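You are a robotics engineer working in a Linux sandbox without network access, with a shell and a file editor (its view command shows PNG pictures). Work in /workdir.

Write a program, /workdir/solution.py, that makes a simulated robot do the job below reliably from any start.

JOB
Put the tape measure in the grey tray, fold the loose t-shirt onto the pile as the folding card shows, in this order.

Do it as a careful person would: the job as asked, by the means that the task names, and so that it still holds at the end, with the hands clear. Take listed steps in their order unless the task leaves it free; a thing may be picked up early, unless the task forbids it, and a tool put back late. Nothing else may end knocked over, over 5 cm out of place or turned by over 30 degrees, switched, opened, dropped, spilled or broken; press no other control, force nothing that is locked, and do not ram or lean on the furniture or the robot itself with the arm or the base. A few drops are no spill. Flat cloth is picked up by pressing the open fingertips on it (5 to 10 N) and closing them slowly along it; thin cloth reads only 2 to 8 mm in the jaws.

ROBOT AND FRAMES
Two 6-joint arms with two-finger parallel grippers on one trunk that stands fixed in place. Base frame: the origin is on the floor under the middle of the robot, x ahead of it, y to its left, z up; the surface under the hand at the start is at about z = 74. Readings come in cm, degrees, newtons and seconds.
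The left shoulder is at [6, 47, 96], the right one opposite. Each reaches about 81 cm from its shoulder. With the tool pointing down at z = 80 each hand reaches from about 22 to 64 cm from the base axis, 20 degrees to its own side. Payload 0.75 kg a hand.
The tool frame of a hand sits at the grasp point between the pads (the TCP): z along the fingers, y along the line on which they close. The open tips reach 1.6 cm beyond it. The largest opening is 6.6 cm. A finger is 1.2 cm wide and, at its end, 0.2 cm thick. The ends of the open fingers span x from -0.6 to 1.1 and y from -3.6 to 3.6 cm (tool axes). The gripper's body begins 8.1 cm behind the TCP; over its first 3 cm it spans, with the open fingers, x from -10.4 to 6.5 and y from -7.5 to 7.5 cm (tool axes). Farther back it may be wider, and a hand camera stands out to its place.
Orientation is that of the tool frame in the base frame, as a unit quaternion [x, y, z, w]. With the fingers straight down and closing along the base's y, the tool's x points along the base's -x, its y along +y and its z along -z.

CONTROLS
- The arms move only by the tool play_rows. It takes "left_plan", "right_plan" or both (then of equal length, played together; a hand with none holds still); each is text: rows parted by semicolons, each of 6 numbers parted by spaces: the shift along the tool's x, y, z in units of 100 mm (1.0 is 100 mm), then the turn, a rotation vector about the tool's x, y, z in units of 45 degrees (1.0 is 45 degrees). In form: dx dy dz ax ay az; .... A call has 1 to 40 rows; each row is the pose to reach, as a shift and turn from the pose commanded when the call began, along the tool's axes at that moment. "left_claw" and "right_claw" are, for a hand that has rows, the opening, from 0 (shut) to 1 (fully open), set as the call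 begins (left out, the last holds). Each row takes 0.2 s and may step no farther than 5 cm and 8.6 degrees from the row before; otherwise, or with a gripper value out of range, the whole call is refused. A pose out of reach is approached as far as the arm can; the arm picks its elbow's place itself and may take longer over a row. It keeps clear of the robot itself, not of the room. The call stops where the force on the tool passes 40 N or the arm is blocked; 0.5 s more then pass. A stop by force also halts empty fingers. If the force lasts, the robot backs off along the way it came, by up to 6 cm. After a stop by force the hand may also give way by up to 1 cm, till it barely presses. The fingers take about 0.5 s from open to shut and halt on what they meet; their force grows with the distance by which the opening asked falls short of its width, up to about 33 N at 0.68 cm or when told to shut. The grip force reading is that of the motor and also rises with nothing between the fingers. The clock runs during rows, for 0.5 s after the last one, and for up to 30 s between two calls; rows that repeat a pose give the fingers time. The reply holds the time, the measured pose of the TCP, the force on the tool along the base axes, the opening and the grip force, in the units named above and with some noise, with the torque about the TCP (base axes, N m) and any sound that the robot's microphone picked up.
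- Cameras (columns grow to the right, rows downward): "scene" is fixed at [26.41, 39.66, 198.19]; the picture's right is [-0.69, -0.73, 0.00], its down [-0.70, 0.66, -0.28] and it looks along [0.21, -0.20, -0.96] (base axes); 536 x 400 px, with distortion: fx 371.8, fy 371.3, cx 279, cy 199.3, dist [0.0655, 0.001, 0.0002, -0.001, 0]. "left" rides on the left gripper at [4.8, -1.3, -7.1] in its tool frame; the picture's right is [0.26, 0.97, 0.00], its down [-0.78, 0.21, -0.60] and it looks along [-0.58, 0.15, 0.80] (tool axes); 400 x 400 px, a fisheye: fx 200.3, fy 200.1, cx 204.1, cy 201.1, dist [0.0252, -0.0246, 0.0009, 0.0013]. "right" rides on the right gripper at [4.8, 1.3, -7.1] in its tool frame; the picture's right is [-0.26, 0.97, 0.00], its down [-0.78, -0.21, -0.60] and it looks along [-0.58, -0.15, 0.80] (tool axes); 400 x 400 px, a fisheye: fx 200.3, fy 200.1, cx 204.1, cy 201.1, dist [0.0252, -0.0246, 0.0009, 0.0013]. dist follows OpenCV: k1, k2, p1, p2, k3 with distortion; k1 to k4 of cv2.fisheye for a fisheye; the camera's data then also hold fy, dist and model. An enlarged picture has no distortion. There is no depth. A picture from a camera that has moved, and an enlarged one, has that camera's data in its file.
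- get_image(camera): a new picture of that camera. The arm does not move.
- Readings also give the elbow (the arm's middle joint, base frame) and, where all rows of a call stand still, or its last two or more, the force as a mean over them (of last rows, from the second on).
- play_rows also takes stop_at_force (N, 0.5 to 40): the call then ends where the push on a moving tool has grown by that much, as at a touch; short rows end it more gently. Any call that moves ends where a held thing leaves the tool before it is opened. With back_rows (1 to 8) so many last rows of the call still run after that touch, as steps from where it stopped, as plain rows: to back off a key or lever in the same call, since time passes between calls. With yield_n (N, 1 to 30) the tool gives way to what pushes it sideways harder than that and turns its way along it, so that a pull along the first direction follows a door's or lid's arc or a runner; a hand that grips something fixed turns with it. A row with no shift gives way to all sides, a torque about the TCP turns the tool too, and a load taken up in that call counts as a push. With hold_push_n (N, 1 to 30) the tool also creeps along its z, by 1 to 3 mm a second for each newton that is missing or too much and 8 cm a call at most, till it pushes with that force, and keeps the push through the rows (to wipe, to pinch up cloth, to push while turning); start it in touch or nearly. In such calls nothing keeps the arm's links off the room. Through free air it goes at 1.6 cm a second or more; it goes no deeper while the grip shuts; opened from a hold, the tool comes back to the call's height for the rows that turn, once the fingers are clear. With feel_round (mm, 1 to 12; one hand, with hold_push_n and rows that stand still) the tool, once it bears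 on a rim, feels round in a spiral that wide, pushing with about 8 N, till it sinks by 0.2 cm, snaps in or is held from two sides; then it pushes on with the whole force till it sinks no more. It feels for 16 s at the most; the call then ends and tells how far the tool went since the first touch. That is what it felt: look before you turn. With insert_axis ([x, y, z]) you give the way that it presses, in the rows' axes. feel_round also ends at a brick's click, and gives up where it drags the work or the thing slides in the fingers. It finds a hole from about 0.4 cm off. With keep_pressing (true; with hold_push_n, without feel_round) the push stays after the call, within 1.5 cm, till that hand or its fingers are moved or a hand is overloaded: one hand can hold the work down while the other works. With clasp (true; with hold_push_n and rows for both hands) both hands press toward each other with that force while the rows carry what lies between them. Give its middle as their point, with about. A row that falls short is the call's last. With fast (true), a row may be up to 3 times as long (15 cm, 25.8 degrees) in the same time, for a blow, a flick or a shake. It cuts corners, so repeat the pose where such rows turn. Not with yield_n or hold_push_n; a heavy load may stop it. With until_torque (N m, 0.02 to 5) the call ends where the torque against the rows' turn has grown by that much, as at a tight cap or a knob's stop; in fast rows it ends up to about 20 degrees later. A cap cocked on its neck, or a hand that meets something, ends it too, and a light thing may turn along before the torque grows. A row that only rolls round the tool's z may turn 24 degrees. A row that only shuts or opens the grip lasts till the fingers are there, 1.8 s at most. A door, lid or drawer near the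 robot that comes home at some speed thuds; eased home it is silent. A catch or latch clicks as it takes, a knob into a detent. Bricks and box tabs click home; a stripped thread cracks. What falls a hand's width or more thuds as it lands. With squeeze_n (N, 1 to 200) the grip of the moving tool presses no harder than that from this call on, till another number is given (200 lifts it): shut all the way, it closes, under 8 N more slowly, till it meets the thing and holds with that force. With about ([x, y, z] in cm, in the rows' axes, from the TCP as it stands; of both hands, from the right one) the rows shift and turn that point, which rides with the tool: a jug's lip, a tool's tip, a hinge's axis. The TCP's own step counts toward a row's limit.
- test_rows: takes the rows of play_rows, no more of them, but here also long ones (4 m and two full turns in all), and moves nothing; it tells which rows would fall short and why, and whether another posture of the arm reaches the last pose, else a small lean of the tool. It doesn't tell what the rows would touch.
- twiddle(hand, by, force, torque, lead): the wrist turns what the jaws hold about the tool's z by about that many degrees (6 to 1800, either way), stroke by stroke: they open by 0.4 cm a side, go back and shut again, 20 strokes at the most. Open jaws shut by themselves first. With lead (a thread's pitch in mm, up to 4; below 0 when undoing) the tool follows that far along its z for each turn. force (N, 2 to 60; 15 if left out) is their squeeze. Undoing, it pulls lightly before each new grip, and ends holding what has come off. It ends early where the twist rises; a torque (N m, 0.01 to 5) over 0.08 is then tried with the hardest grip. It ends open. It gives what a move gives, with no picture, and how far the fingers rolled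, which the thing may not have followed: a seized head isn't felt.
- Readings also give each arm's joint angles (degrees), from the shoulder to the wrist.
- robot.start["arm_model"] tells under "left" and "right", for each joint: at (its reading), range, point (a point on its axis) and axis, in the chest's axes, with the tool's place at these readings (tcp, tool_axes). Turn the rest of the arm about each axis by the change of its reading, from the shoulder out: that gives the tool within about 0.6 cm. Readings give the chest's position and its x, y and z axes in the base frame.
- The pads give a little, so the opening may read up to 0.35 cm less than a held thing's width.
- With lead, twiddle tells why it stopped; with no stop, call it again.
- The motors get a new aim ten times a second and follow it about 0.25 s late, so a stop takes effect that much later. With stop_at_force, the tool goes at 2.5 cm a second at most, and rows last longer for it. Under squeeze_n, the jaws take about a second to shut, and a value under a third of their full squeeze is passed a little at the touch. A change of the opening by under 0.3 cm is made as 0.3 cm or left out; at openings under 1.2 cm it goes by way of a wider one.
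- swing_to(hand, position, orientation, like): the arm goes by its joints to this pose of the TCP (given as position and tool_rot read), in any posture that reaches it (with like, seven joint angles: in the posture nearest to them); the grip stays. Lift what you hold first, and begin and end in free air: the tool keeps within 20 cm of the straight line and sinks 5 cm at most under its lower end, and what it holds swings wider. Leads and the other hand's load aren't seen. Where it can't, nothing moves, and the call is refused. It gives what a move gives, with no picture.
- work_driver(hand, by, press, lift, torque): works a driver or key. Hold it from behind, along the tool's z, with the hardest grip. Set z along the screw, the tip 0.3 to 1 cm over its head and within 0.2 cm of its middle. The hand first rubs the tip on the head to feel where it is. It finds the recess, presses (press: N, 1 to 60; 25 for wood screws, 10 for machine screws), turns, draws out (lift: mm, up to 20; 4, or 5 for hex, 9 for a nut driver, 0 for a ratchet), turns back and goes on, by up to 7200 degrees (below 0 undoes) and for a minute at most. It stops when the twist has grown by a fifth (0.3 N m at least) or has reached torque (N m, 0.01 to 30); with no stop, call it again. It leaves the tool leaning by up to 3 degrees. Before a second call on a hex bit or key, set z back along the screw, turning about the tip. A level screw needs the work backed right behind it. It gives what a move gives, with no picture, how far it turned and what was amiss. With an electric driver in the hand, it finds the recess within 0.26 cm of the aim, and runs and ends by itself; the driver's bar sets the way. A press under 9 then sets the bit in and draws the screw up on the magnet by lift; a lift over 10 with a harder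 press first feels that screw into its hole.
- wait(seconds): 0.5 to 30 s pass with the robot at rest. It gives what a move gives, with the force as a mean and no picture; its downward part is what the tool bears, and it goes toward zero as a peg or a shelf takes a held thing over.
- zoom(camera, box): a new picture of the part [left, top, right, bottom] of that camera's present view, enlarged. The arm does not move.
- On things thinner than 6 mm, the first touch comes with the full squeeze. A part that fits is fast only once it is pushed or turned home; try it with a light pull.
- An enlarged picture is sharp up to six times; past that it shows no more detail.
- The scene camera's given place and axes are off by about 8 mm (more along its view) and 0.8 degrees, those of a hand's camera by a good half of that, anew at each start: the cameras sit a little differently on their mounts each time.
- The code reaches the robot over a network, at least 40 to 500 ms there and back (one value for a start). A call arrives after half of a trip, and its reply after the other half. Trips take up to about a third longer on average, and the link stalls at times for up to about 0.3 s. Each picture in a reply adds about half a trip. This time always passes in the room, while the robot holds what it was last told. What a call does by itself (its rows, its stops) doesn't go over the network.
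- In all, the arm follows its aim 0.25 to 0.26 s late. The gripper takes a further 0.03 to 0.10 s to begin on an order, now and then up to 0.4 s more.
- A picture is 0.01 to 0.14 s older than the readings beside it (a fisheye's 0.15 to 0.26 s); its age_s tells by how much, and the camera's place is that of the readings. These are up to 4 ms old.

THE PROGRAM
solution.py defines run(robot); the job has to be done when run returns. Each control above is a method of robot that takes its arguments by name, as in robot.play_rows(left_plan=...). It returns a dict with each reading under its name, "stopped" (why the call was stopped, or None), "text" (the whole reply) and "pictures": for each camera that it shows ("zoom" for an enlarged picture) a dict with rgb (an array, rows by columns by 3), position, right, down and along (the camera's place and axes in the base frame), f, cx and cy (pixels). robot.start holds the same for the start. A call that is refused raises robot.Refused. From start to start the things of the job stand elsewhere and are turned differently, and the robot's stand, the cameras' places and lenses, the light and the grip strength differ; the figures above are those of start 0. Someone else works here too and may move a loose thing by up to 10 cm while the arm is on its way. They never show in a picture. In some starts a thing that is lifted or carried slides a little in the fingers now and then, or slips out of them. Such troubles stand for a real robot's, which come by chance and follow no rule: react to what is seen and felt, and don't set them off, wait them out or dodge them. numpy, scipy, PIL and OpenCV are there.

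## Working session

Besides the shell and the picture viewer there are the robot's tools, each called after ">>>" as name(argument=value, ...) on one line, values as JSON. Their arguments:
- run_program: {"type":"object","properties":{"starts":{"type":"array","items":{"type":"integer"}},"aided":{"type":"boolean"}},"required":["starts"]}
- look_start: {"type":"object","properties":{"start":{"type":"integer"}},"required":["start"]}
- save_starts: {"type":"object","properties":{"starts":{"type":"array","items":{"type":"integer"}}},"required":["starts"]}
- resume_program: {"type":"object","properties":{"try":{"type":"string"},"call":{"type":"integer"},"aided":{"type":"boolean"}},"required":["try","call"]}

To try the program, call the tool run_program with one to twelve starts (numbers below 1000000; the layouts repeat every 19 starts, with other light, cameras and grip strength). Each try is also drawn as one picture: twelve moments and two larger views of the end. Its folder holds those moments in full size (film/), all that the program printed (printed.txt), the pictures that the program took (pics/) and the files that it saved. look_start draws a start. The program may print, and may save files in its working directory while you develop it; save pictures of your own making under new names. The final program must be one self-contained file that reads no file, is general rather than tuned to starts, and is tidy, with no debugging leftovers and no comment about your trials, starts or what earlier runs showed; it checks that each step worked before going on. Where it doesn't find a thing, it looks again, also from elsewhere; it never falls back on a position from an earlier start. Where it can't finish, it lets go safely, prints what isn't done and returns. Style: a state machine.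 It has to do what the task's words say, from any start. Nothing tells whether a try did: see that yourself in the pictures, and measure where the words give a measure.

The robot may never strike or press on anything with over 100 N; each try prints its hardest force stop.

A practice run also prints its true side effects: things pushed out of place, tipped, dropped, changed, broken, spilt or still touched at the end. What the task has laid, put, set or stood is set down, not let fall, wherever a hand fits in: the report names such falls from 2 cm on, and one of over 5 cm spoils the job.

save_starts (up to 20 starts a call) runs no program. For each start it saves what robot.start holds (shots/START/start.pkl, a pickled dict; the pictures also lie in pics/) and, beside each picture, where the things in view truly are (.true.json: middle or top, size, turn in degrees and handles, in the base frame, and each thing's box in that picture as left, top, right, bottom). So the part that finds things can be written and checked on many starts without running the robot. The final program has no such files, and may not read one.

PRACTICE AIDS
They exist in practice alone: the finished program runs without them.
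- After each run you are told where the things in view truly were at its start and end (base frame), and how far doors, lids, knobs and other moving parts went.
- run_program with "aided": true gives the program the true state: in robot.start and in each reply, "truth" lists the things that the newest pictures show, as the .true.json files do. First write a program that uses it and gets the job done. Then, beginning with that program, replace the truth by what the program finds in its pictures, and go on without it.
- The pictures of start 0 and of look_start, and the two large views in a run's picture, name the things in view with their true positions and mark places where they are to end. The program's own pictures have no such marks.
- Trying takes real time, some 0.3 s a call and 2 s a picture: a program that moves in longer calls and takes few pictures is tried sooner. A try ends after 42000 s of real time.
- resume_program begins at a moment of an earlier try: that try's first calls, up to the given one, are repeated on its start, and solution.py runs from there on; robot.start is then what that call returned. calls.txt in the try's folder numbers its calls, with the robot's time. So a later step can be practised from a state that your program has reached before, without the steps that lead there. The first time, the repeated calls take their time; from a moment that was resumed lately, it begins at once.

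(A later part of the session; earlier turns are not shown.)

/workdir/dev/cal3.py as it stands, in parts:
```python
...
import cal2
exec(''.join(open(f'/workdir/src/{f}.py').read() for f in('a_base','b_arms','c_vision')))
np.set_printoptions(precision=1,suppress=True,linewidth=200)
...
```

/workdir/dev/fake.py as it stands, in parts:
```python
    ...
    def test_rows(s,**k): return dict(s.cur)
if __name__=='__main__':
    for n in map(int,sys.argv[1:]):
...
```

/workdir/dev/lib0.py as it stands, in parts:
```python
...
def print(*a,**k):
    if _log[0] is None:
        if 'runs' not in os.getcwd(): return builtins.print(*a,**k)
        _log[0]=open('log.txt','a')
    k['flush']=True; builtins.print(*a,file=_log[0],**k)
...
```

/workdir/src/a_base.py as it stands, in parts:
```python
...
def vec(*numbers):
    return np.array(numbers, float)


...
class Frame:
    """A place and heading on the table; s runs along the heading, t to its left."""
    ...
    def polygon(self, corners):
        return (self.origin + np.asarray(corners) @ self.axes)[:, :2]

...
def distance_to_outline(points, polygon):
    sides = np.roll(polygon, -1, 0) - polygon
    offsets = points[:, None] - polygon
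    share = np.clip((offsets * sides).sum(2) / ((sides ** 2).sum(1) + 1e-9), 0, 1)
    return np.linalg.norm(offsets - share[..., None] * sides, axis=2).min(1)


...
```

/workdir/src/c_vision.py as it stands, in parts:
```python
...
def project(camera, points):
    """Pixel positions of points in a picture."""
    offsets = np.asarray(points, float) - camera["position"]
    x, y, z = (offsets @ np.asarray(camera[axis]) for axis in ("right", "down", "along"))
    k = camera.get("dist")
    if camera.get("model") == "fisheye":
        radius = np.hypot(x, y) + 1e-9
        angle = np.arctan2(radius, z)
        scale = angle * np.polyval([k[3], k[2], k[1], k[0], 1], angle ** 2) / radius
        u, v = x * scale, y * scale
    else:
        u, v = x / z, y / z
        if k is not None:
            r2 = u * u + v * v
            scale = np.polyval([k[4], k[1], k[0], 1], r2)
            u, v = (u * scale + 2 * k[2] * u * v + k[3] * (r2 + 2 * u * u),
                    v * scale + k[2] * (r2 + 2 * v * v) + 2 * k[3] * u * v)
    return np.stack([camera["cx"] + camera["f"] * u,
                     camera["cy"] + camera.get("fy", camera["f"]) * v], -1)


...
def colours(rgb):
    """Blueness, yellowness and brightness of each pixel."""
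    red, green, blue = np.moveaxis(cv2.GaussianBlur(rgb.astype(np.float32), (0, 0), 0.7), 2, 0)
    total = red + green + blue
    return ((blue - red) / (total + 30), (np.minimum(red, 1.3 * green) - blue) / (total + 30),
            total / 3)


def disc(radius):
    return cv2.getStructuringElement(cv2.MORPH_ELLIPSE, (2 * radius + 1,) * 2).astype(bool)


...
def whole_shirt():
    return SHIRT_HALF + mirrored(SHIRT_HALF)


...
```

>>> run_program(starts=[19,22,23,25,27,29,31,33], aided=true)

```text
start 19: the program ran to its end; ended at 191 s after 146 calls; force stops 0; side effects: none; picture: runs/010_start19/film.png
truly, at the start (base frame, cm): tape measure middle [29.2, -17.6, 74.9], turned -51.0 degrees; works tray top [40.9, -30.4, 74.4], turned -58.0 degrees; blue t-shirt middle [49.1, 9.0, 74.2], its own corners (two of the hem, then the upper outer ends) [[24.3, 23.2, 74.2], [27.8, -9.9, 74.2], [63.2, -14.9, 74.3], [57.9, 35.3, 74.3]], the middle of its top edge [69.3, 11.2, 74.2], 100% lying open; grey tray middle [40.9, -30.4, 75.0], turned -58.0 degrees
truly, at the end (base frame, cm): tape measure middle [29.2, -17.6, 74.9], turned -51.0 degrees; works tray top [40.9, -30.4, 74.4], turned -58.0 degrees; blue t-shirt middle [49.1, 9.0, 74.2], its own corners (two of the hem, then the upper outer ends) [[24.3, 23.2, 74.2], [27.8, -9.9, 74.2], [63.2, -14.9, 74.3], [57.9, 35.3, 74.3]], the middle of its top edge [69.3, 11.2, 74.2], 100% lying open; folded blue t-shirt middle [41.7, 47.0, 77.1], turned -89.0 degrees; folded blue t-shirt middle [41.6, 47.4, 75.0], turned -91.0 degrees; grey tray middle [40.9, -30.4, 75.0], turned -58.0 degrees

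start 22: the program ran to its end; ended at 218 s after 146 calls; force stops 0; side effects: none; picture: runs/010_start22/film.png
truly, at the start (base frame, cm): tape measure middle [30.3, -22.2, 74.9], turned -56.0 degrees; works tray top [49.6, -28.9, 74.4], turned -79.0 degrees; blue t-shirt middle [49.1, 9.0, 74.2], its own corners (two of the hem, then the upper outer ends) [[24.3, 23.2, 74.2], [27.8, -9.9, 74.2], [63.2, -14.9, 74.3], [57.9, 35.3, 74.3]], the middle of its top edge [69.3, 11.2, 74.2], 100% lying open; grey tray middle [49.6, -28.9, 75.0], turned -79.0 degrees
truly, at the end (base frame, cm): tape measure middle [30.3, -22.2, 74.9], turned -56.0 degrees; works tray top [49.6, -28.9, 74.4], turned -79.0 degrees; blue t-shirt middle [49.1, 9.0, 74.2], its own corners (two of the hem, then the upper outer ends) [[24.3, 23.2, 74.2], [27.8, -9.9, 74.2], [63.2, -14.9, 74.3], [57.9, 35.3, 74.3]], the middle of its top edge [69.3, 11.2, 74.2], 100% lying open; folded blue t-shirt middle [43.4, 49.6, 77.1], turned -95.0 degrees; folded blue t-shirt middle [43.2, 49.5, 75.0], turned -98.0 degrees; grey tray middle [49.6, -28.9, 75.0], turned -79.0 degrees

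start 23: the program ran to its end; ended at 195 s after 146 calls; force stops 0; side effects: none; picture: runs/010_start23/film.png
truly, at the start (base frame, cm): tape measure middle [36.2, -20.1, 74.9], turned -60.0 degrees; works tray top [47.7, -25.5, 74.4], turned -70.0 degrees; blue t-shirt middle [49.1, 9.0, 74.2], its own corners (two of the hem, then the upper outer ends) [[24.3, 23.2, 74.2], [27.8, -9.9, 74.2], [63.2, -14.9, 74.3], [57.9, 35.3, 74.3]], the middle of its top edge [69.3, 11.2, 74.2], 100% lying open; grey tray middle [47.7, -25.5, 75.0], turned -70.0 degrees
truly, at the end (base frame, cm): tape measure middle [36.2, -20.1, 74.9], turned -60.0 degrees; works tray top [47.7, -25.5, 74.4], turned -70.0 degrees; blue t-shirt middle [49.1, 9.0, 74.2], its own corners (two of the hem, then the upper outer ends) [[24.3, 23.2, 74.2], [27.8, -9.9, 74.2], [63.2, -14.9, 74.3], [57.9, 35.3, 74.3]], the middle of its top edge [69.3, 11.2, 74.2], 100% lying open; folded blue t-shirt middle [40.0, 49.2, 77.1], turned -76.0 degrees; folded blue t-shirt middle [39.8, 50.1, 75.0], turned -79.0 degrees; grey tray middle [47.7, -25.5, 75.0], turned -70.0 degrees

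start 25: the program ran to its end; ended at 195 s after 146 calls; force stops 0; side effects: none; picture: runs/010_start25/film.png
truly, at the start (base frame, cm): tape measure middle [33.6, -13.8, 74.9], turned -31.0 degrees; works tray top [41.9, -29.5, 74.4], turned -100.0 degrees; blue t-shirt middle [49.1, 9.0, 74.2], its own corners (two of the hem, then the upper outer ends) [[24.3, 23.2, 74.2], [27.8, -9.9, 74.2], [63.2, -14.9, 74.3], [57.9, 35.3, 74.3]], the middle of its top edge [69.3, 11.2, 74.2], 100% lying open; grey tray middle [41.9, -29.5, 75.0], turned -100.0 degrees
truly, at the end (base frame, cm): tape measure middle [33.6, -13.8, 74.9], turned -31.0 degrees; works tray top [41.9, -29.5, 74.4], turned -100.0 degrees; blue t-shirt middle [49.1, 9.0, 74.2], its own corners (two of the hem, then the upper outer ends) [[24.3, 23.2, 74.2], [27.8, -9.9, 74.2], [63.2, -14.9, 74.3], [57.9, 35.3, 74.3]], the middle of its top edge [69.3, 11.2, 74.2], 100% lying open; folded blue t-shirt middle [49.1, 49.7, 77.1], turned -69.0 degrees; folded blue t-shirt middle [48.9, 50.0, 75.0], turned -71.0 degrees; grey tray middle [41.9, -29.5, 75.0], turned -100.0 degrees

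start 27: the program ran to its end; ended at 225 s after 146 calls; force stops 0; side effects: none; picture: runs/010_start27/film.png
truly, at the start (base frame, cm): tape measure middle [37.8, -13.8, 74.9], turned -42.0 degrees; works tray top [38.1, -28.0, 74.4], turned -111.0 degrees; blue t-shirt middle [49.1, 9.0, 74.2], its own corners (two of the hem, then the upper outer ends) [[24.3, 23.2, 74.2], [27.8, -9.9, 74.2], [63.2, -14.9, 74.3], [57.9, 35.3, 74.3]], the middle of its top edge [69.3, 11.2, 74.2], 100% lying open; grey tray middle [38.1, -28.0, 75.0], turned -111.0 degrees; folded blue t-shirt middle [40.0, 47.1, 77.1], turned -92.0 degrees; folded blue t-shirt middle [39.9, 47.2, 75.0], turned -95.0 degrees
truly, at the end (base frame, cm): tape measure middle [37.8, -13.8, 74.9], turned -42.0 degrees; works tray top [38.1, -28.0, 74.4], turned -111.0 degrees; blue t-shirt middle [49.1, 9.0, 74.2], its own corners (two of the hem, then the upper outer ends) [[24.3, 23.2, 74.2], [27.8, -9.9, 74.2], [63.2, -14.9, 74.3], [57.9, 35.3, 74.3]], the middle of its top edge [69.3, 11.2, 74.2], 100% lying open; folded blue t-shirt middle [40.0, 47.1, 77.1], turned -92.0 degrees; folded blue t-shirt middle [39.9, 47.2, 75.0], turned -95.0 degrees; grey tray middle [38.1, -28.0, 75.0], turned -111.0 degrees

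start 29: the program ran to its end; ended at 170 s after 146 calls; force stops 0; side effects: none; picture: runs/010_start29/film.png
truly, at the start (base frame, cm): tape measure middle [37.9, -15.7, 74.9], turned -52.0 degrees; works tray top [39.1, -27.3, 74.4], turned -106.0 degrees; blue t-shirt middle [49.1, 9.0, 74.2], its own corners (two of the hem, then the upper outer ends) [[24.3, 23.2, 74.2], [27.8, -9.9, 74.2], [63.2, -14.9, 74.3], [57.9, 35.3, 74.3]], the middle of its top edge [69.3, 11.2, 74.2], 100% lying open; grey tray middle [39.1, -27.3, 75.0], turned -106.0 degrees
truly, at the end (base frame, cm): tape measure middle [37.9, -15.7, 74.9], turned -52.0 degrees; works tray top [39.1, -27.3, 74.4], turned -106.0 degrees; blue t-shirt middle [49.1, 9.0, 74.2], its own corners (two of the hem, then the upper outer ends) [[24.3, 23.2, 74.2], [27.8, -9.9, 74.2], [63.2, -14.9, 74.3], [57.9, 35.3, 74.3]], the middle of its top edge [69.3, 11.2, 74.2], 100% lying open; folded blue t-shirt middle [40.1, 47.0, 77.1], turned -104.0 degrees; folded blue t-shirt middle [39.9, 47.1, 75.0], turned -106.0 degrees; grey tray middle [39.1, -27.3, 75.0], turned -106.0 degrees

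start 31: the program ran to its end; ended at 185 s after 146 calls; force stops 0; side effects: none; picture: runs/010_start31/film.png
truly, at the start (base frame, cm): tape measure middle [34.1, -13.6, 74.9], turned -41.0 degrees; works tray top [44.3, -25.5, 74.4], turned -70.0 degrees; blue t-shirt middle [49.1, 9.0, 74.2], its own corners (two of the hem, then the upper outer ends) [[24.3, 23.2, 74.2], [27.8, -9.9, 74.2], [63.2, -14.9, 74.3], [57.9, 35.3, 74.3]], the middle of its top edge [69.3, 11.2, 74.2], 100% lying open; grey tray middle [44.3, -25.5, 75.0], turned -70.0 degrees
truly, at the end (base frame, cm): tape measure middle [34.1, -13.6, 74.9], turned -41.0 degrees; works tray top [44.3, -25.5, 74.4], turned -70.0 degrees; blue t-shirt middle [49.1, 9.0, 74.2], its own corners (two of the hem, then the upper outer ends) [[24.3, 23.2, 74.2], [27.8, -9.9, 74.2], [63.2, -14.9, 74.3], [57.9, 35.3, 74.3]], the middle of its top edge [69.3, 11.2, 74.2], 100% lying open; folded blue t-shirt middle [44.4, 48.9, 77.1], turned -105.0 degrees; folded blue t-shirt middle [44.2, 49.2, 75.0], turned -107.0 degrees; grey tray middle [44.3, -25.5, 75.0], turned -70.0 degrees

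start 33: the program ran to its end; ended at 179 s after 146 calls; force stops 0; side effects: none; picture: runs/010_start33/film.png
truly, at the start (base frame, cm): tape measure middle [30.6, -15.7, 74.9], turned -79.0 degrees; works tray top [43.6, -26.7, 74.4], turned -72.0 degrees; blue t-shirt middle [49.1, 9.0, 74.2], its own corners (two of the hem, then the upper outer ends) [[24.3, 23.2, 74.2], [27.8, -9.9, 74.2], [63.2, -14.9, 74.3], [57.9, 35.3, 74.3]], the middle of its top edge [69.3, 11.2, 74.2], 100% lying open; grey tray middle [43.6, -26.7, 75.0], turned -72.0 degrees
truly, at the end (base frame, cm): tape measure middle [30.6, -15.7, 74.9], turned -79.0 degrees; works tray top [43.6, -26.7, 74.4], turned -72.0 degrees; blue t-shirt middle [49.1, 9.0, 74.2], its own corners (two of the hem, then the upper outer ends) [[24.3, 23.2, 74.2], [27.8, -9.9, 74.2], [63.2, -14.9, 74.3], [57.9, 35.3, 74.3]], the middle of its top edge [69.3, 11.2, 74.2], 100% lying open; folded blue t-shirt middle [39.1, 48.0, 77.1], turned -98.0 degrees; folded blue t-shirt middle [38.9, 47.7, 75.0], turned -101.0 degrees; grey tray middle [43.6, -26.7, 75.0], turned -72.0 degrees
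```

```bash
cd /workdir; ls runs/010_start19 | head; cat runs/010_start*/log.txt | cut -c1-220 | head -40; python3 - <<'E'
import pickle,cv2,numpy as np
ims=[]
for n in (19,22,29):
    d=pickle.load(open(f'runs/010_start{n}/data.pkl','rb'))
    ims.append(np.hstack([x['pic']['rgb'] for x in d[2:7]]))
cv2.imwrite('/tmp/m.png',np.vstack(ims)[:,:,::-1])
E
```

```text
calls.txt
data.pkl
film
film.png
log.txt
pics
printed.txt
solution.py
v01_.pkl
v01_.png
  ! #47 play_rows None left hand out of reach, approached as far as the arm can: row 2 (row 2: joint 6 at its end (1 is at the shoulder); short by 0.9 cm and 0.0 degrees)
  ! #62 play_rows None left hand out of reach, approached as far as the arm can: row 23 (row 23: joint 6 at its end (1 is at the shoulder); short by 0.1 cm and 4.0 degrees)
  ! #63 play_rows None left hand out of reach, approached as far as the arm can: row 2 (row 2: joint 6 at its end (1 is at the shoulder); short by 1.1 cm and 1.0 degrees)
end 190.4 430
  ! #39 play_rows None left hand out of reach, approached as far as the arm can: row 1 (row 1: the arm can't take that pose from this posture; short by 0.5 cm and 0.0 degrees)
  ! #43 play_rows None left hand out of reach, approached as far as the arm can: row 2 (row 2: the arm can't take that pose from this posture; short by 0.7 cm and 0.0 degrees)
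  ! #47 play_rows None left hand out of reach, approached as far as the arm can: row 2 (row 2: joint 6 at its end (1 is at the shoulder); short by 0.7 cm and 0.0 degrees)
  ! #62 play_rows None left hand out of reach, approached as far as the arm can: row 23 (row 23: joint 6 at its end (1 is at the shoulder); short by 0.1 cm and 4.0 degrees)
  ! #63 play_rows None left hand out of reach, approached as far as the arm can: row 2 (row 2: joint 6 at its end (1 is at the shoulder); short by 1.1 cm and 1.0 degrees)
end 217.0 477
  ! #47 play_rows None left hand out of reach, approached as far as the arm can: row 2 (row 2: joint 6 at its end (1 is at the shoulder); short by 0.7 cm and 0.0 degrees)
  ! #62 play_rows None left hand out of reach, approached as far as the arm can: row 23 (row 23: joint 6 at its end (1 is at the shoulder); short by 0.1 cm and 4.0 degrees)
  ! #63 play_rows None left hand out of reach, approached as far as the arm can: row 2 (row 2: joint 6 at its end (1 is at the shoulder); short by 1.1 cm and 1.0 degrees)
end 194.4 441
  ! #39 play_rows None left hand out of reach, approached as far as the arm can: row 2 (row 2: the arm can't take that pose from this posture; short by 0.6 cm and 0.0 degrees)
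  ! #43 play_rows None left hand out of reach, approached as far as the arm can: row 2 (row 2: the arm can't take that pose from this posture; short by 0.7 cm and 0.0 degrees)
  ! #47 play_rows None left hand out of reach, approached as far as the arm can: row 2 (row 2: joint 6 at its end (1 is at the shoulder); short by 0.8 cm and 0.0 degrees)
  ! #62 play_rows None left hand out of reach, approached as far as the arm can: row 23 (row 23: joint 6 at its end (1 is at the shoulder); short by 0.1 cm and 4.0 degrees)
  ! #63 play_rows None left hand out of reach, approached as far as the arm can: row 2 (row 2: joint 6 at its end (1 is at the shoulder); short by 1.2 cm and 1.0 degrees)
end 194.8 434
  ! #43 play_rows None left hand out of reach, approached as far as the arm can: row 2 (row 2: the arm can't take that pose from this posture; short by 0.6 cm and 0.0 degrees)
  ! #47 play_rows None left hand out of reach, approached as far as the arm can: row 2 (row 2: joint 6 at its end (1 is at the shoulder); short by 0.9 cm and 0.0 degrees)
  ! #62 play_rows None left hand out of reach, approached as far as the arm can: row 23 (row 23: joint 6 at its end (1 is at the shoulder); short by 0.1 cm and 4.0 degrees)
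  ! #63 play_rows None left hand out of reach, approached as far as the arm can: row 2 (row 2: joint 6 at its end (1 is at the shoulder); short by 1.1 cm and 1.0 degrees)
end 223.8 491
  ! #47 play_rows None left hand out of reach, approached as far as the arm can: row 1 (row 1: the arm can't take that pose from this posture; short by 0.5 cm and 0.0 degrees)
  ! #62 play_rows None left hand out of reach, approached as far as the arm can: row 23 (row 23: joint 6 at its end (1 is at the shoulder); short by 0.1 cm and 4.0 degrees)
  ! #63 play_rows None left hand out of reach, approached as far as the arm can: row 2 (row 2: joint 6 at its end (1 is at the shoulder); short by 1.2 cm and 1.0 degrees)
end 169.7 390
  ! #43 play_rows None left hand out of reach, approached as far as the arm can: row 2 (row 2: the arm can't take that pose from this posture; short by 0.7 cm and 0.0 degrees)
  ! #47 play_rows None left hand out of reach, approached as far as the arm can: row 2 (row 2: joint 6 at its end (1 is at the shoulder); short by 0.8 cm and 0.0 degrees)
  ! #62 play_rows None left hand out of reach, approached as far as the arm can: row 23 (row 23: joint 6 at its end (1 is at the shoulder); short by 0.1 cm and 4.0 degrees)
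  ! #63 play_rows None left hand out of reach, approached as far as the arm can: row 2 (row 2: joint 6 at its end (1 is at the shoulder); short by 1.1 cm and 1.0 degrees)
end 184.2 417
  ! #43 play_rows None left hand out of reach, approached as far as the arm can: row 2 (row 2: the arm can't take that pose from this posture; short by 0.7 cm and 0.0 degrees)
  ! #47 play_rows None left hand out of reach, approached as far as the arm can: row 2 (row 2: joint 6 at its end (1 is at the shoulder); short by 0.7 cm and 0.0 degrees)
  ! #62 play_rows None left hand out of reach, approached as far as the arm can: row 23 (row 23: joint 6 at its end (1 is at the shoulder); short by 0.1 cm and 4.0 degrees)
  ! #63 play_rows None left hand out of reach, approached as far as the arm can: row 2 (row 2: joint 6 at its end (1 is at the shoulder); short by 1.2 cm and 1.0 degrees)
end 179.0 403
```

View /tmp/m.png

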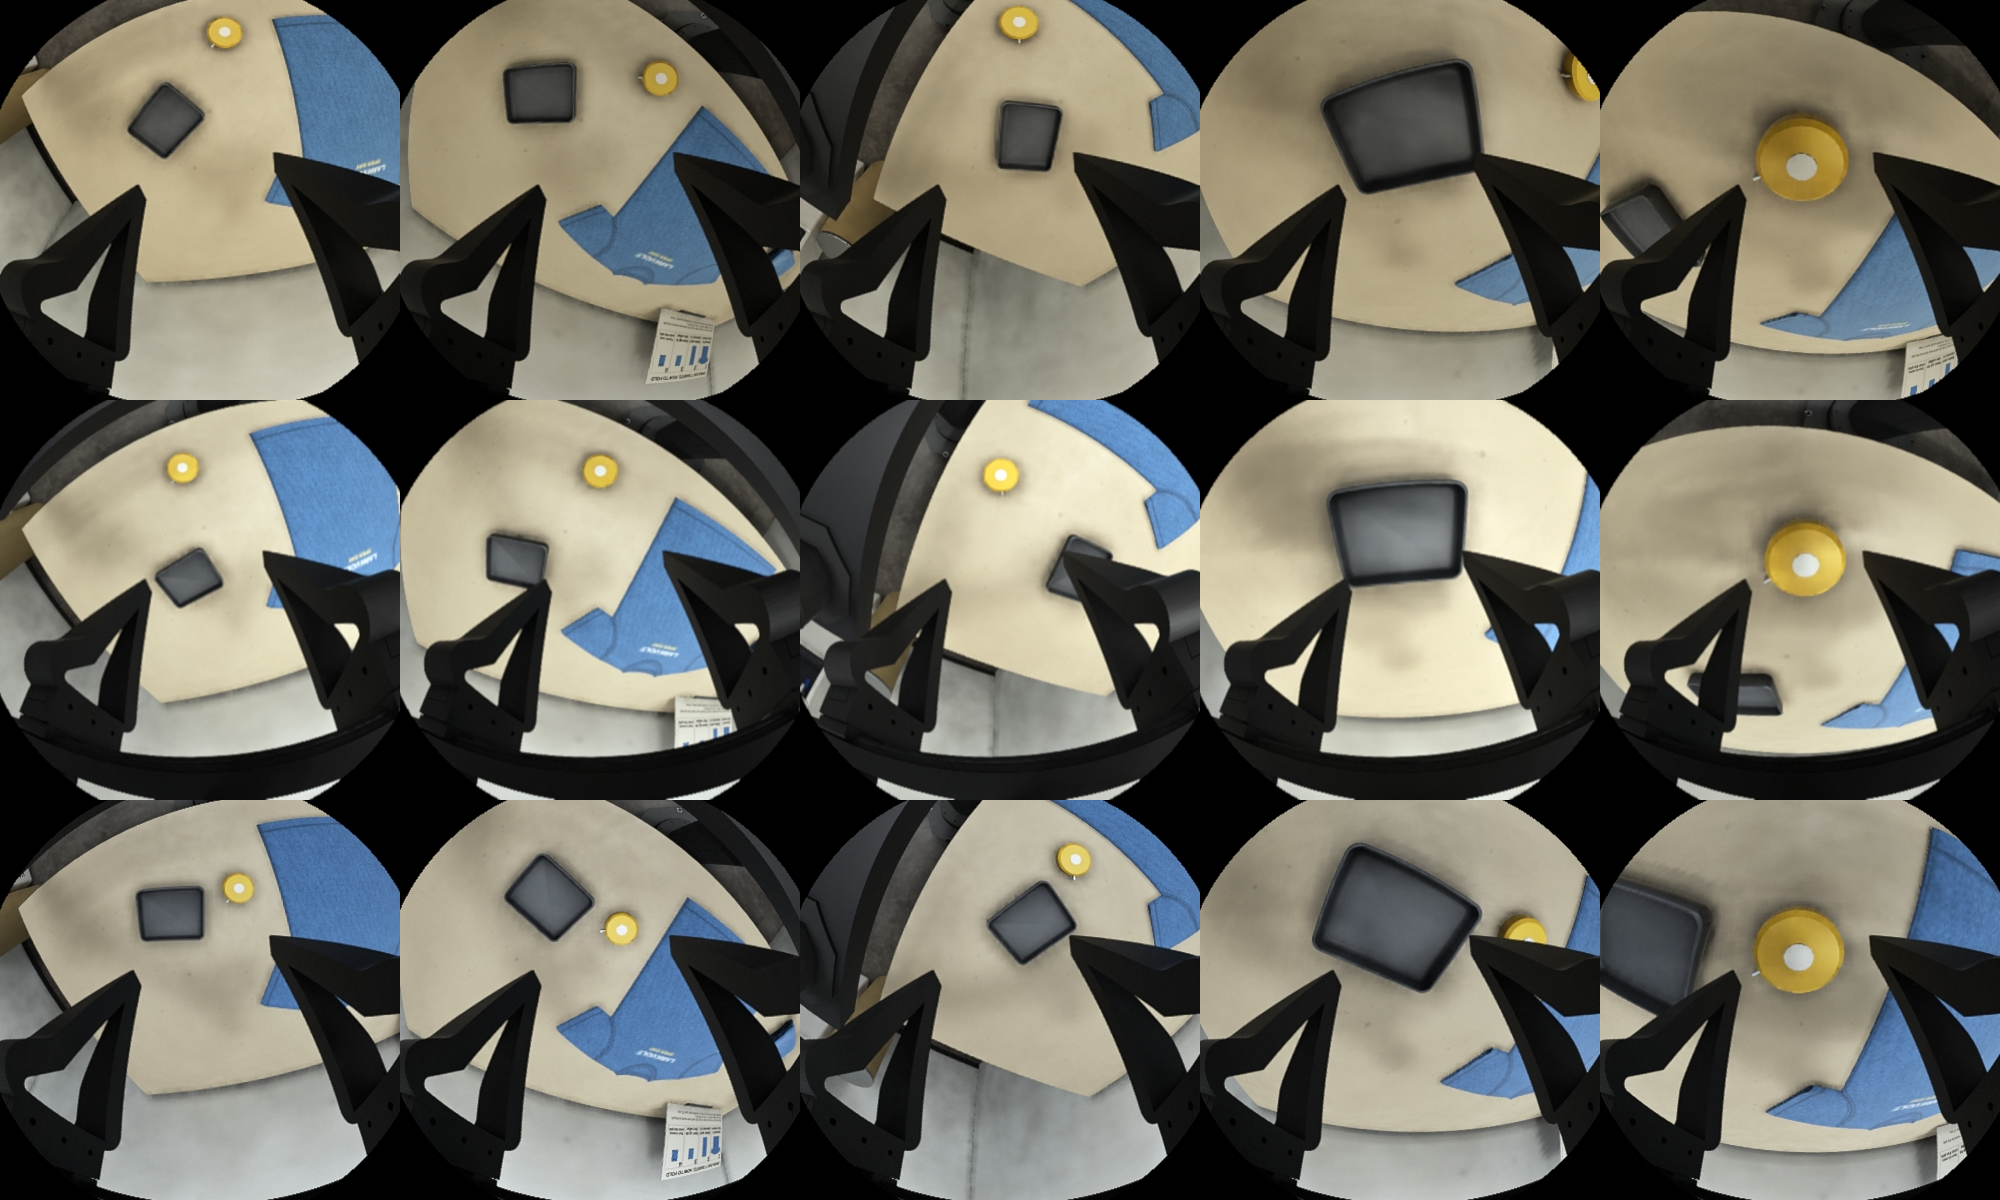

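```bash
cd /workdir; cat > dev/cal4.py <<'E'
import sys,glob,pickle,re
exec(''.join(open(f'/workdir/src/{f}.py').read() for f in('a_base','b_arms','c_vision')))
np.set_printoptions(precision=1,suppress=True,linewidth=200)
TRUE=Frame(vec(26.04,6.65),6).polygon(whole_shirt())
def rays(c,px):
    u=(px[:,0]-c['cx'])/c['f']; v=(px[:,1]-c['cy'])/c.get('fy',c['f']); r=np.hypot(u,v)+1e-9; k=c['dist']; a=r.copy()
    for _ in range(8): a=r/np.polyval([k[3],k[2],k[1],k[0],1],a*a)
    return np.outer(np.sin(a)*u/r,c['right'])+np.outer(np.sin(a)*v/r,c['down'])+np.outer(np.cos(a),c['along'])
def edges(c):
    blue,yel,light=colours(c['rgb']); cloth=ndimage.binary_opening((blue>0.1)&(light>35),disc(1))
    table=(blue<0.03)&(light>0.55*np.percentile(light,85))
    cloth=ndimage.binary_fill_holes(cloth)
    rim=(cloth&~ndimage.binary_erosion(cloth,border_value=1))|(ndimage.binary_dilation(cloth)&~cloth)
    ok=rim&ndimage.binary_dilation(table,disc(3))&~ndimage.binary_dilation(light<40,disc(3))
    v,u=np.nonzero(ok); return np.c_[u,v].astype(float)[::2]
def hit(o,R): return o[:2]+R[:,:2]*((74.3-o[2])/np.minimum(R[:,2],-1e-3))[:,None]
def fit(d):
    c=d['pic']; R=rays(c,edges(c)); o=np.array(c['position'],float); tip=d['tip']
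    R=R[R[:,2]<-0.3]; R=R[distance_to_outline(hit(o,R),TRUE)<7]
    if len(R)<60: return None
    def res(x):
        r=Rotation.from_rotvec(x[3:],degrees=True); oo=tip+x[:3]+r.apply(o-tip); RR=r.apply(R); P=hit(oo,RR)
        w=20*np.abs(RR[:,2])**1.5/(oo[2]-74)
        return np.r_[distance_to_outline(P,TRUE)*w,x[:3]*0.05,x[3:]*0.02]
    x=np.zeros(6)
    for s in(2,.6,.2): f=least_squares(res,x,loss='cauchy',f_scale=s); x=f.x
    J=f.jac; sd=np.sqrt(np.diag(np.linalg.inv(J.T@J+1e-9*np.eye(6))))*0.4
    return x,np.median(abs(res(x))),np.percentile(abs(res(x)),85),len(R),sd,R
if __name__=='__main__':
  out={}
  for n in (19,22,23,25,27,29,31,33):
    D=pickle.load(open(f'runs/010_start{n}/data.pkl','rb')); out[n]=[]
    for d in D:
        if d['tag'] not in('cal','start'): continue
        r=fit(d); out[n].append((d['hand'],d['tag'],d['tip'],d['rot'],d['q'],r,np.array(d['pic']['position'],float)))
        if n in(19,29) and r: print(n,d['hand'][0],d['tip'].round(),'q',d['q'].round(),'| d',r[0][:3],'rot',r[0][3:],f'| {r[1]:.2f} {r[2]:.2f} {r[3]}','sd',r[4][:3])
  pickle.dump(out,open('/tmp/cal4.pkl','wb'))
E
time python3 dev/cal4.py
```

```text
19 l [ 28.   9. 105.] q [-61.  18.  64.  -0.  99. -60.] | d [-0.5 -0.4  0.6] rot [-3.1  0.4  2.6] | 0.05 0.09 494 sd [0.3 0.5 0.3]
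19 r [ 45. -31.  96.] q [22. 15. 87.  0. 79. 22.] | d [0.2 1.6 0.2] rot [-6.4 -2.6  0.6] | 0.03 0.05 152 sd [5.8 2.1 6.5]
19 l [38. 17. 88.] q [-43.  21.  92.   1.  66. -43.] | d [ 0.1 -0.4  0.4] rot [-3.2 -0.9  3.9] | 0.05 0.12 621 sd [0.2 0.1 0.1]
19 l [38. 17. 88.] q [-43.  22.  92.   0.  66.  16.] | d [-0.3 -0.9  0.3] rot [-3.6 -0.6  4.1] | 0.05 0.15 630 sd [0.2 0.1 0.1]
19 l [55. 17. 88.] q [-30.  43.  56.  -6.  73.  32.] | d [-2.3 -2.4  2.2] rot [ 0.6 -3.5  8.4] | 0.06 0.13 342 sd [0.5 0.4 0.3]
19 l [45. 19. 88.] q [-36.  29.  80.  -0.  71.  84.] | d [-0.8 -0.7  0.6] rot [-3.4 -0.3  4.3] | 0.06 0.12 624 sd [0.2 0.1 0.1]
19 l [45. 19. 88.] q [-36.  29.  81.   0.  71. -75.] | d [0.4 0.3 0.5] rot [-3.9 -0.7  3.6] | 0.06 0.12 432 sd [0.4 0.2 0.1]
19 l [36. 19. 88.] q [ -45.    1.  138.  134.    6. -138.] | d [-1.1  0.6  0.2] rot [-2.7  2.9  3.3] | 0.05 0.12 493 sd [0.2 0.1 0.1]
19 l [36. 19. 88.] q [-45.   0. 139. 139.   6. -53.] | d [-1.7  0.6 -0. ] rot [-1.9  4.   3.7] | 0.05 0.10 490 sd [0.3 0.1 0.2]
19 l [36. 19. 90.] q [ -44.   -3.  137.   82.    3. -173.] | d [-0.7  1.   0.3] rot [-3.5  2.2  3. ] | 0.06 0.15 623 sd [0.2 0.1 0.2]
19 l [45. 21. 88.] q [-15.  22. 107. -59.  54.  21.] | d [1.9 1.  0.5] rot [-2.2  0.4  6.1] | 0.05 0.13 478 sd [0.3 0.1 0.2]
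19 l [45. 21. 88.] q [-15.  22. 105. -56.  55. 110.] | d [1.1 0.4 1.4] rot [-1.9  1.2  5.6] | 0.06 0.14 416 sd [0.3 0.2 0.1]
19 l [45. 21. 88.] q [ -15.   22.  106.  -57.   54. -159.] | d [0.1 1.  0.5] rot [-1.8  1.2  5.9] | 0.06 0.13 464 sd [0.1 0.1 0.2]
19 l [58. 21. 90.] q [-13.  37.  75. -49.  60. 176.] | d [0.1 1.  1.1] rot [-2.7  1.   5.1] | 0.07 0.13 463 sd [0.3 0.2 0.3]
19 l [58. 21. 88.] q [-13.  38.  76. -51.  57.   3.] | d [1.6 0.6 1.7] rot [-1.1  1.   6. ] | 0.06 0.12 291 sd [0.3 0.2 0.2]
19 l [40. 21. 88.] q [-11.  23. 121. -83.  64.  50.] | d [1.7 1.3 0.6] rot [-0.4  1.8  5.7] | 0.06 0.19 574 sd [0.3 0.1 0.1]
19 l [40. 21. 88.] q [ -11.   23.  122.  -83.   64. -130.] | d [0.8 1.4 0.4] rot [0.1 2.5 5.1] | 0.04 0.07 344 sd [0.6 0.1 0.5]
19 l [38. 17. 88.] q [-43.  22.  92.  -0.  66. -44.] | d [ 0.2 -0.4  0.4] rot [-3.2 -0.7  4.2] | 0.05 0.12 635 sd [0.2 0.1 0.1]
19 r [38.  1. 86.] q [56. 57. 33. -0. 93. 56.] | d [-0.3  0.1 -0.5] rot [-0.5 -4.3  0. ] | 0.05 0.12 597 sd [0.1 0.2 0.1]
19 r [38.  1. 88.] q [56. 53. 36. -0. 91. -3.] | d [-0.2  0.2 -0.6] rot [-0.7 -3.8 -0.2] | 0.04 0.14 654 sd [0.2 0.1 0.2]
19 r [55.  1. 90.] q [ 43.  55.  34.   4.  61. -17.] | d [-2.9  1.9  0.8] rot [-4.6 -5.5 -4.5] | 0.06 0.13 328 sd [1.1 0.6 0.4]
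19 r [45. -1. 86.] q [ 50.  55.  36.   0.  84. -70.] | d [ 0.2  0.4 -0.3] rot [-1.4 -3.  -0.4] | 0.05 0.12 719 sd [0.1 0.1 0.1]
19 r [45. -1. 88.] q [50. 54. 36.  0. 84. 89.] | d [-0.3  0.2 -0.4] rot [-0.6 -3.9  0.2] | 0.05 0.11 487 sd [0.4 0.1 0.1]
19 r [36. -1. 90.] q [ 63.  20. 105. -61.  20.  77.] | d [-1.4  1.3  0.1] rot [ 0.5 -2.3  2.9] | 0.07 0.17 509 sd [0.5 0.2 0.1]
19 r [36. -1. 88.] q [ 63.  22. 105. -60.  19. -15.] | d [-0.4  1.6  0.6] rot [-0.5 -0.9  3.1] | 0.05 0.10 349 sd [0.3 0.5 0.2]
19 r [36. -1. 88.] q [ 63.  22. 105. -58.  19. 164.] | d [-1.2  1.6  0. ] rot [ 0.1 -2.4  2.6] | 0.05 0.12 668 sd [0.1 0.2 0.2]
19 r [45. -3. 88.] q [36. 35. 83. 53. 46.  3.] | d [-0.4  0.7 -1.1] rot [-1.7 -1.4  1.1] | 0.04 0.14 473 sd [0.5 0.1 0.2]
19 r [45. -3. 88.] q [ 36.  35.  83.  53.  46. -87.] | d [-0.3  0.7 -0.8] rot [-2.1 -1.   1.6] | 0.05 0.12 445 sd [0.3 0.1 0.1]
19 r [45. -3. 88.] q [  36.   35.   82.   52.   46. -176.] | d [ 0.4  1.2 -0.4] rot [-3.5 -0.7  2.2] | 0.05 0.10 494 sd [0.5 0.1 0.2]
19 r [58. -3. 88.] q [  30.   54.   48.   42.   54. -158.] | d [-0.1  1.2 -0.9] rot [-2.9 -1.   0.1] | 0.07 0.15 530 sd [0.1 0.1 0.1]
19 r [58. -3. 88.] q [30. 54. 46. 41. 55. 24.] | d [-0.8  0.9 -1.2] rot [-2.2 -3.2  0.3] | 0.08 0.17 422 sd [0.2 0.1 0.2]
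19 r [40. -3. 88.] q [ 36.  32. 103.  96.  48. -40.] | d [-1.9  0.9 -1.2] rot [-1.6 -1.1  2.1] | 0.05 0.12 572 sd [0.1 0.1 0.1]
19 r [40. -3. 88.] q [ 36.  32. 104.  96.  48. 140.] | d [2.5 4.2 1.1] rot [-8.6  2.7  9.3] | 0.04 0.08 229 sd [1.4 1.5 0.6]
19 r [38.  1. 86.] q [56. 56. 34.  1. 92. 56.] | d [-0.3  0.1 -0.5] rot [-0.5 -4.2 -0.1] | 0.05 0.13 612 sd [0.1 0.2 0.1]
29 l [34.  8. 98.] q [-54.  27.  64.  -0.  90. -54.] | d [-0.4  0.9  1. ] rot [-2.6  4.8  1.1] | 0.04 0.08 527 sd [0.2 0.4 0.1]
29 r [ 44. -29.  96.] q [25. 14. 89. -0. 78. 25.] | d [0.4 0.5 0.1] rot [ 0.1 -0.7 -2.5] | 0.02 0.04 154 sd [5.7 3.6 6.6]
29 l [38. 17. 89.] q [-44.  20.  93.   2.  66. -44.] | d [-0.3  0.6  0.6] rot [-3.3  4.1  2.8] | 0.04 0.11 742 sd [0.1 0.1 0.1]
29 l [38. 17. 88.] q [-44.  22.  92.   0.  66.  17.] | d [-0.2  0.6  0.5] rot [-2.9  4.2  2.5] | 0.06 0.14 678 sd [0.2 0.1 0.1]
29 l [55. 17. 88.] q [-29.  42.  57.  -5.  72.  32.] | d [0.2 0.7 0.6] rot [-3.9  3.8  2.5] | 0.08 0.18 416 sd [0.2 0.2 0.2]
29 l [45. 19. 88.] q [-36.  29.  80.  -0.  71.  84.] | d [0.2 0.5 0.7] rot [-3.3  3.8  2.6] | 0.05 0.12 608 sd [0.2 0.1 0.1]
29 l [45. 19. 88.] q [-36.  29.  81.  -0.  71. -75.] | d [-0.2  0.6  0.6] rot [-4.6  3.8  2. ] | 0.05 0.12 459 sd [0.4 0.1 0.1]
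29 l [36. 19. 88.] q [ -45.    1.  139.  141.    5. -144.] | d [1.7 1.7 0.7] rot [-2.9  0.4  5.2] | 0.07 0.18 538 sd [0.4 0.1 0.2]
29 l [36. 19. 88.] q [-45.   1. 138. 133.   6. -47.] | d [1.7 1.8 0.9] rot [-2.2  0.3  6.3] | 0.04 0.11 534 sd [0.3 0.1 0.2]
29 l [36. 19. 90.] q [ -44.   -4.  137.   56.    4. -149.] | d [ 0.8  1.7 -0.1] rot [-1.5  1.5  5. ] | 0.06 0.14 613 sd [0.2 0.1 0.2]
29 l [45. 21. 88.] q [-16.  22. 105. -57.  55.  21.] | d [1.5 0.6 1.5] rot [-5.2  1.5  2.9] | 0.06 0.16 487 sd [0.3 0.1 0.3]
29 l [45. 21. 88.] q [-16.  22. 105. -56.  55. 110.] | d [2.  0.2 1.7] rot [-4.2  2.   3. ] | 0.05 0.13 268 sd [0.5 0.4 0.1]
29 l [45. 21. 88.] q [ -15.   22.  106.  -58.   54. -159.] | d [1.6 0.6 1.7] rot [-4.7  1.5  3.8] | 0.05 0.12 356 sd [0.1 0.1 0.2]
29 l [58. 21. 90.] q [-13.  37.  75. -48.  60. 176.] | d [1.4 0.7 1.9] rot [-4.4  1.5  2.1] | 0.06 0.11 396 sd [0.2 0.2 0.2]
29 l [58. 21. 88.] q [-13.  38.  76. -51.  57.   3.] | d [1.1 0.7 1.6] rot [-4.7  1.7  2.6] | 0.08 0.15 312 sd [0.3 0.2 0.3]
29 l [40. 21. 88.] q [-11.  23. 121. -82.  64.  49.] | d [2.2 0.9 2. ] rot [-4.2  0.5  4.1] | 0.04 0.09 400 sd [0.3 0.1 0.1]
29 l [40. 21. 88.] q [ -11.   23.  122.  -84.   64. -129.] | d [-6.5 -1.3 -4.5] rot [-9.2 -4.3  5.3] | 0.08 0.46 234 sd [2.  0.4 0.8]
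29 l [38. 17. 88.] q [-43.  22.  92.  -0.  67. -44.] | d [-0.3  0.6  0.6] rot [-3.4  4.2  2.9] | 0.05 0.11 760 sd [0.1 0.1 0.1]
29 r [38.  0. 88.] q [56. 54. 35. -1. 92. 56.] | d [ 0.4 -0.2  0.1] rot [ 1.5  0.3 -1.9] | 0.05 0.12 610 sd [0.1 0.2 0.1]
29 r [38.  1. 87.] q [56. 55. 34. -0. 91. -3.] | d [0.2 0.5 0. ] rot [ 1.3  0.8 -1.8] | 0.04 0.11 647 sd [0.1 0.1 0.1]
29 r [55.  1. 89.] q [ 44.  55.  35.   4.  60. -17.] | d [-2.2  1.5  1.4] rot [-0.8 -1.6 -5.4] | 0.06 0.12 330 sd [1.  0.7 0.4]
29 r [45. -1. 86.] q [ 50.  55.  37.   0.  83. -70.] | d [-0.3  0.5  0.1] rot [ 1.4  1.  -2.1] | 0.06 0.11 692 sd [0.1 0.1 0.1]
29 r [45. -1. 88.] q [50. 54. 34. -0. 85. 89.] | d [ 0.6 -0.8  0.1] rot [ 2.1  0.9 -1.7] | 0.04 0.09 481 sd [0.3 0.1 0.1]
29 r [36. -1. 90.] q [ 64.  20. 106. -62.  20.  77.] | d [0.5 0.  0.5] rot [ 2.4  1.2 -1.7] | 0.06 0.16 496 sd [0.4 0.2 0.1]
29 r [36. -1. 88.] q [ 63.  22. 105. -59.  19. -16.] | d [0.1 0.7 0.5] rot [ 1.1  2.2 -1.7] | 0.05 0.10 402 sd [0.2 0.1 0.2]
29 r [36. -1. 88.] q [ 63.  22. 106. -60.  19. 165.] | d [ 0.3 -0.7 -0.3] rot [ 2.   0.1 -2.3] | 0.05 0.14 601 sd [0.1 0.2 0.2]
29 r [45. -3. 88.] q [37. 35. 82. 53. 46.  4.] | d [ 1.2 -0.1  0.1] rot [ 1.7  1.5 -2.3] | 0.05 0.17 451 sd [0.9 0.1 0.3]
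29 r [45. -3. 88.] q [ 36.  34.  83.  53.  45. -87.] | d [0.7 0.9 1. ] rot [ 0.8  2.3 -1.5] | 0.06 0.13 418 sd [0.5 0.4 0.1]
29 r [45. -3. 88.] q [  36.   35.   82.   52.   46. -176.] | d [0.4 0.4 0.7] rot [-0.1  2.6 -0.9] | 0.05 0.09 449 sd [0.5 0.1 0.3]
29 r [58. -3. 88.] q [  30.   54.   47.   42.   54. -157.] | d [-0.2  0.4  0.3] rot [ 0.7  2.3 -1.8] | 0.07 0.13 485 sd [0.1 0.1 0.1]
29 r [58. -3. 88.] q [30. 54. 47. 41. 54. 23.] | d [ 0.4 -0.1 -0.2] rot [ 1.7 -0.8 -1.8] | 0.07 0.15 439 sd [0.2 0.1 0.2]
29 r [40. -3. 88.] q [ 36.  32. 104.  96.  48. -40.] | d [1.2 0.  0.4] rot [ 1.3  1.9 -1.5] | 0.05 0.13 547 sd [0.2 0.1 0.1]
29 r [40. -3. 88.] q [ 36.  32. 104.  96.  48. 140.] | d [1.4 1.  1.4] rot [-1.6  2.9  0.9] | 0.06 0.11 273 sd [0.7 0.5 0.5]
29 r [38.  1. 86.] q [56. 55. 35.  0. 91. 56.] | d [ 0.4 -0.2  0.1] rot [ 1.3  0.3 -1.7] | 0.04 0.11 629 sd [0.1 0.1 0.1]
real	0m16.515s
user	0m16.383s
sys	0m0.252s
```

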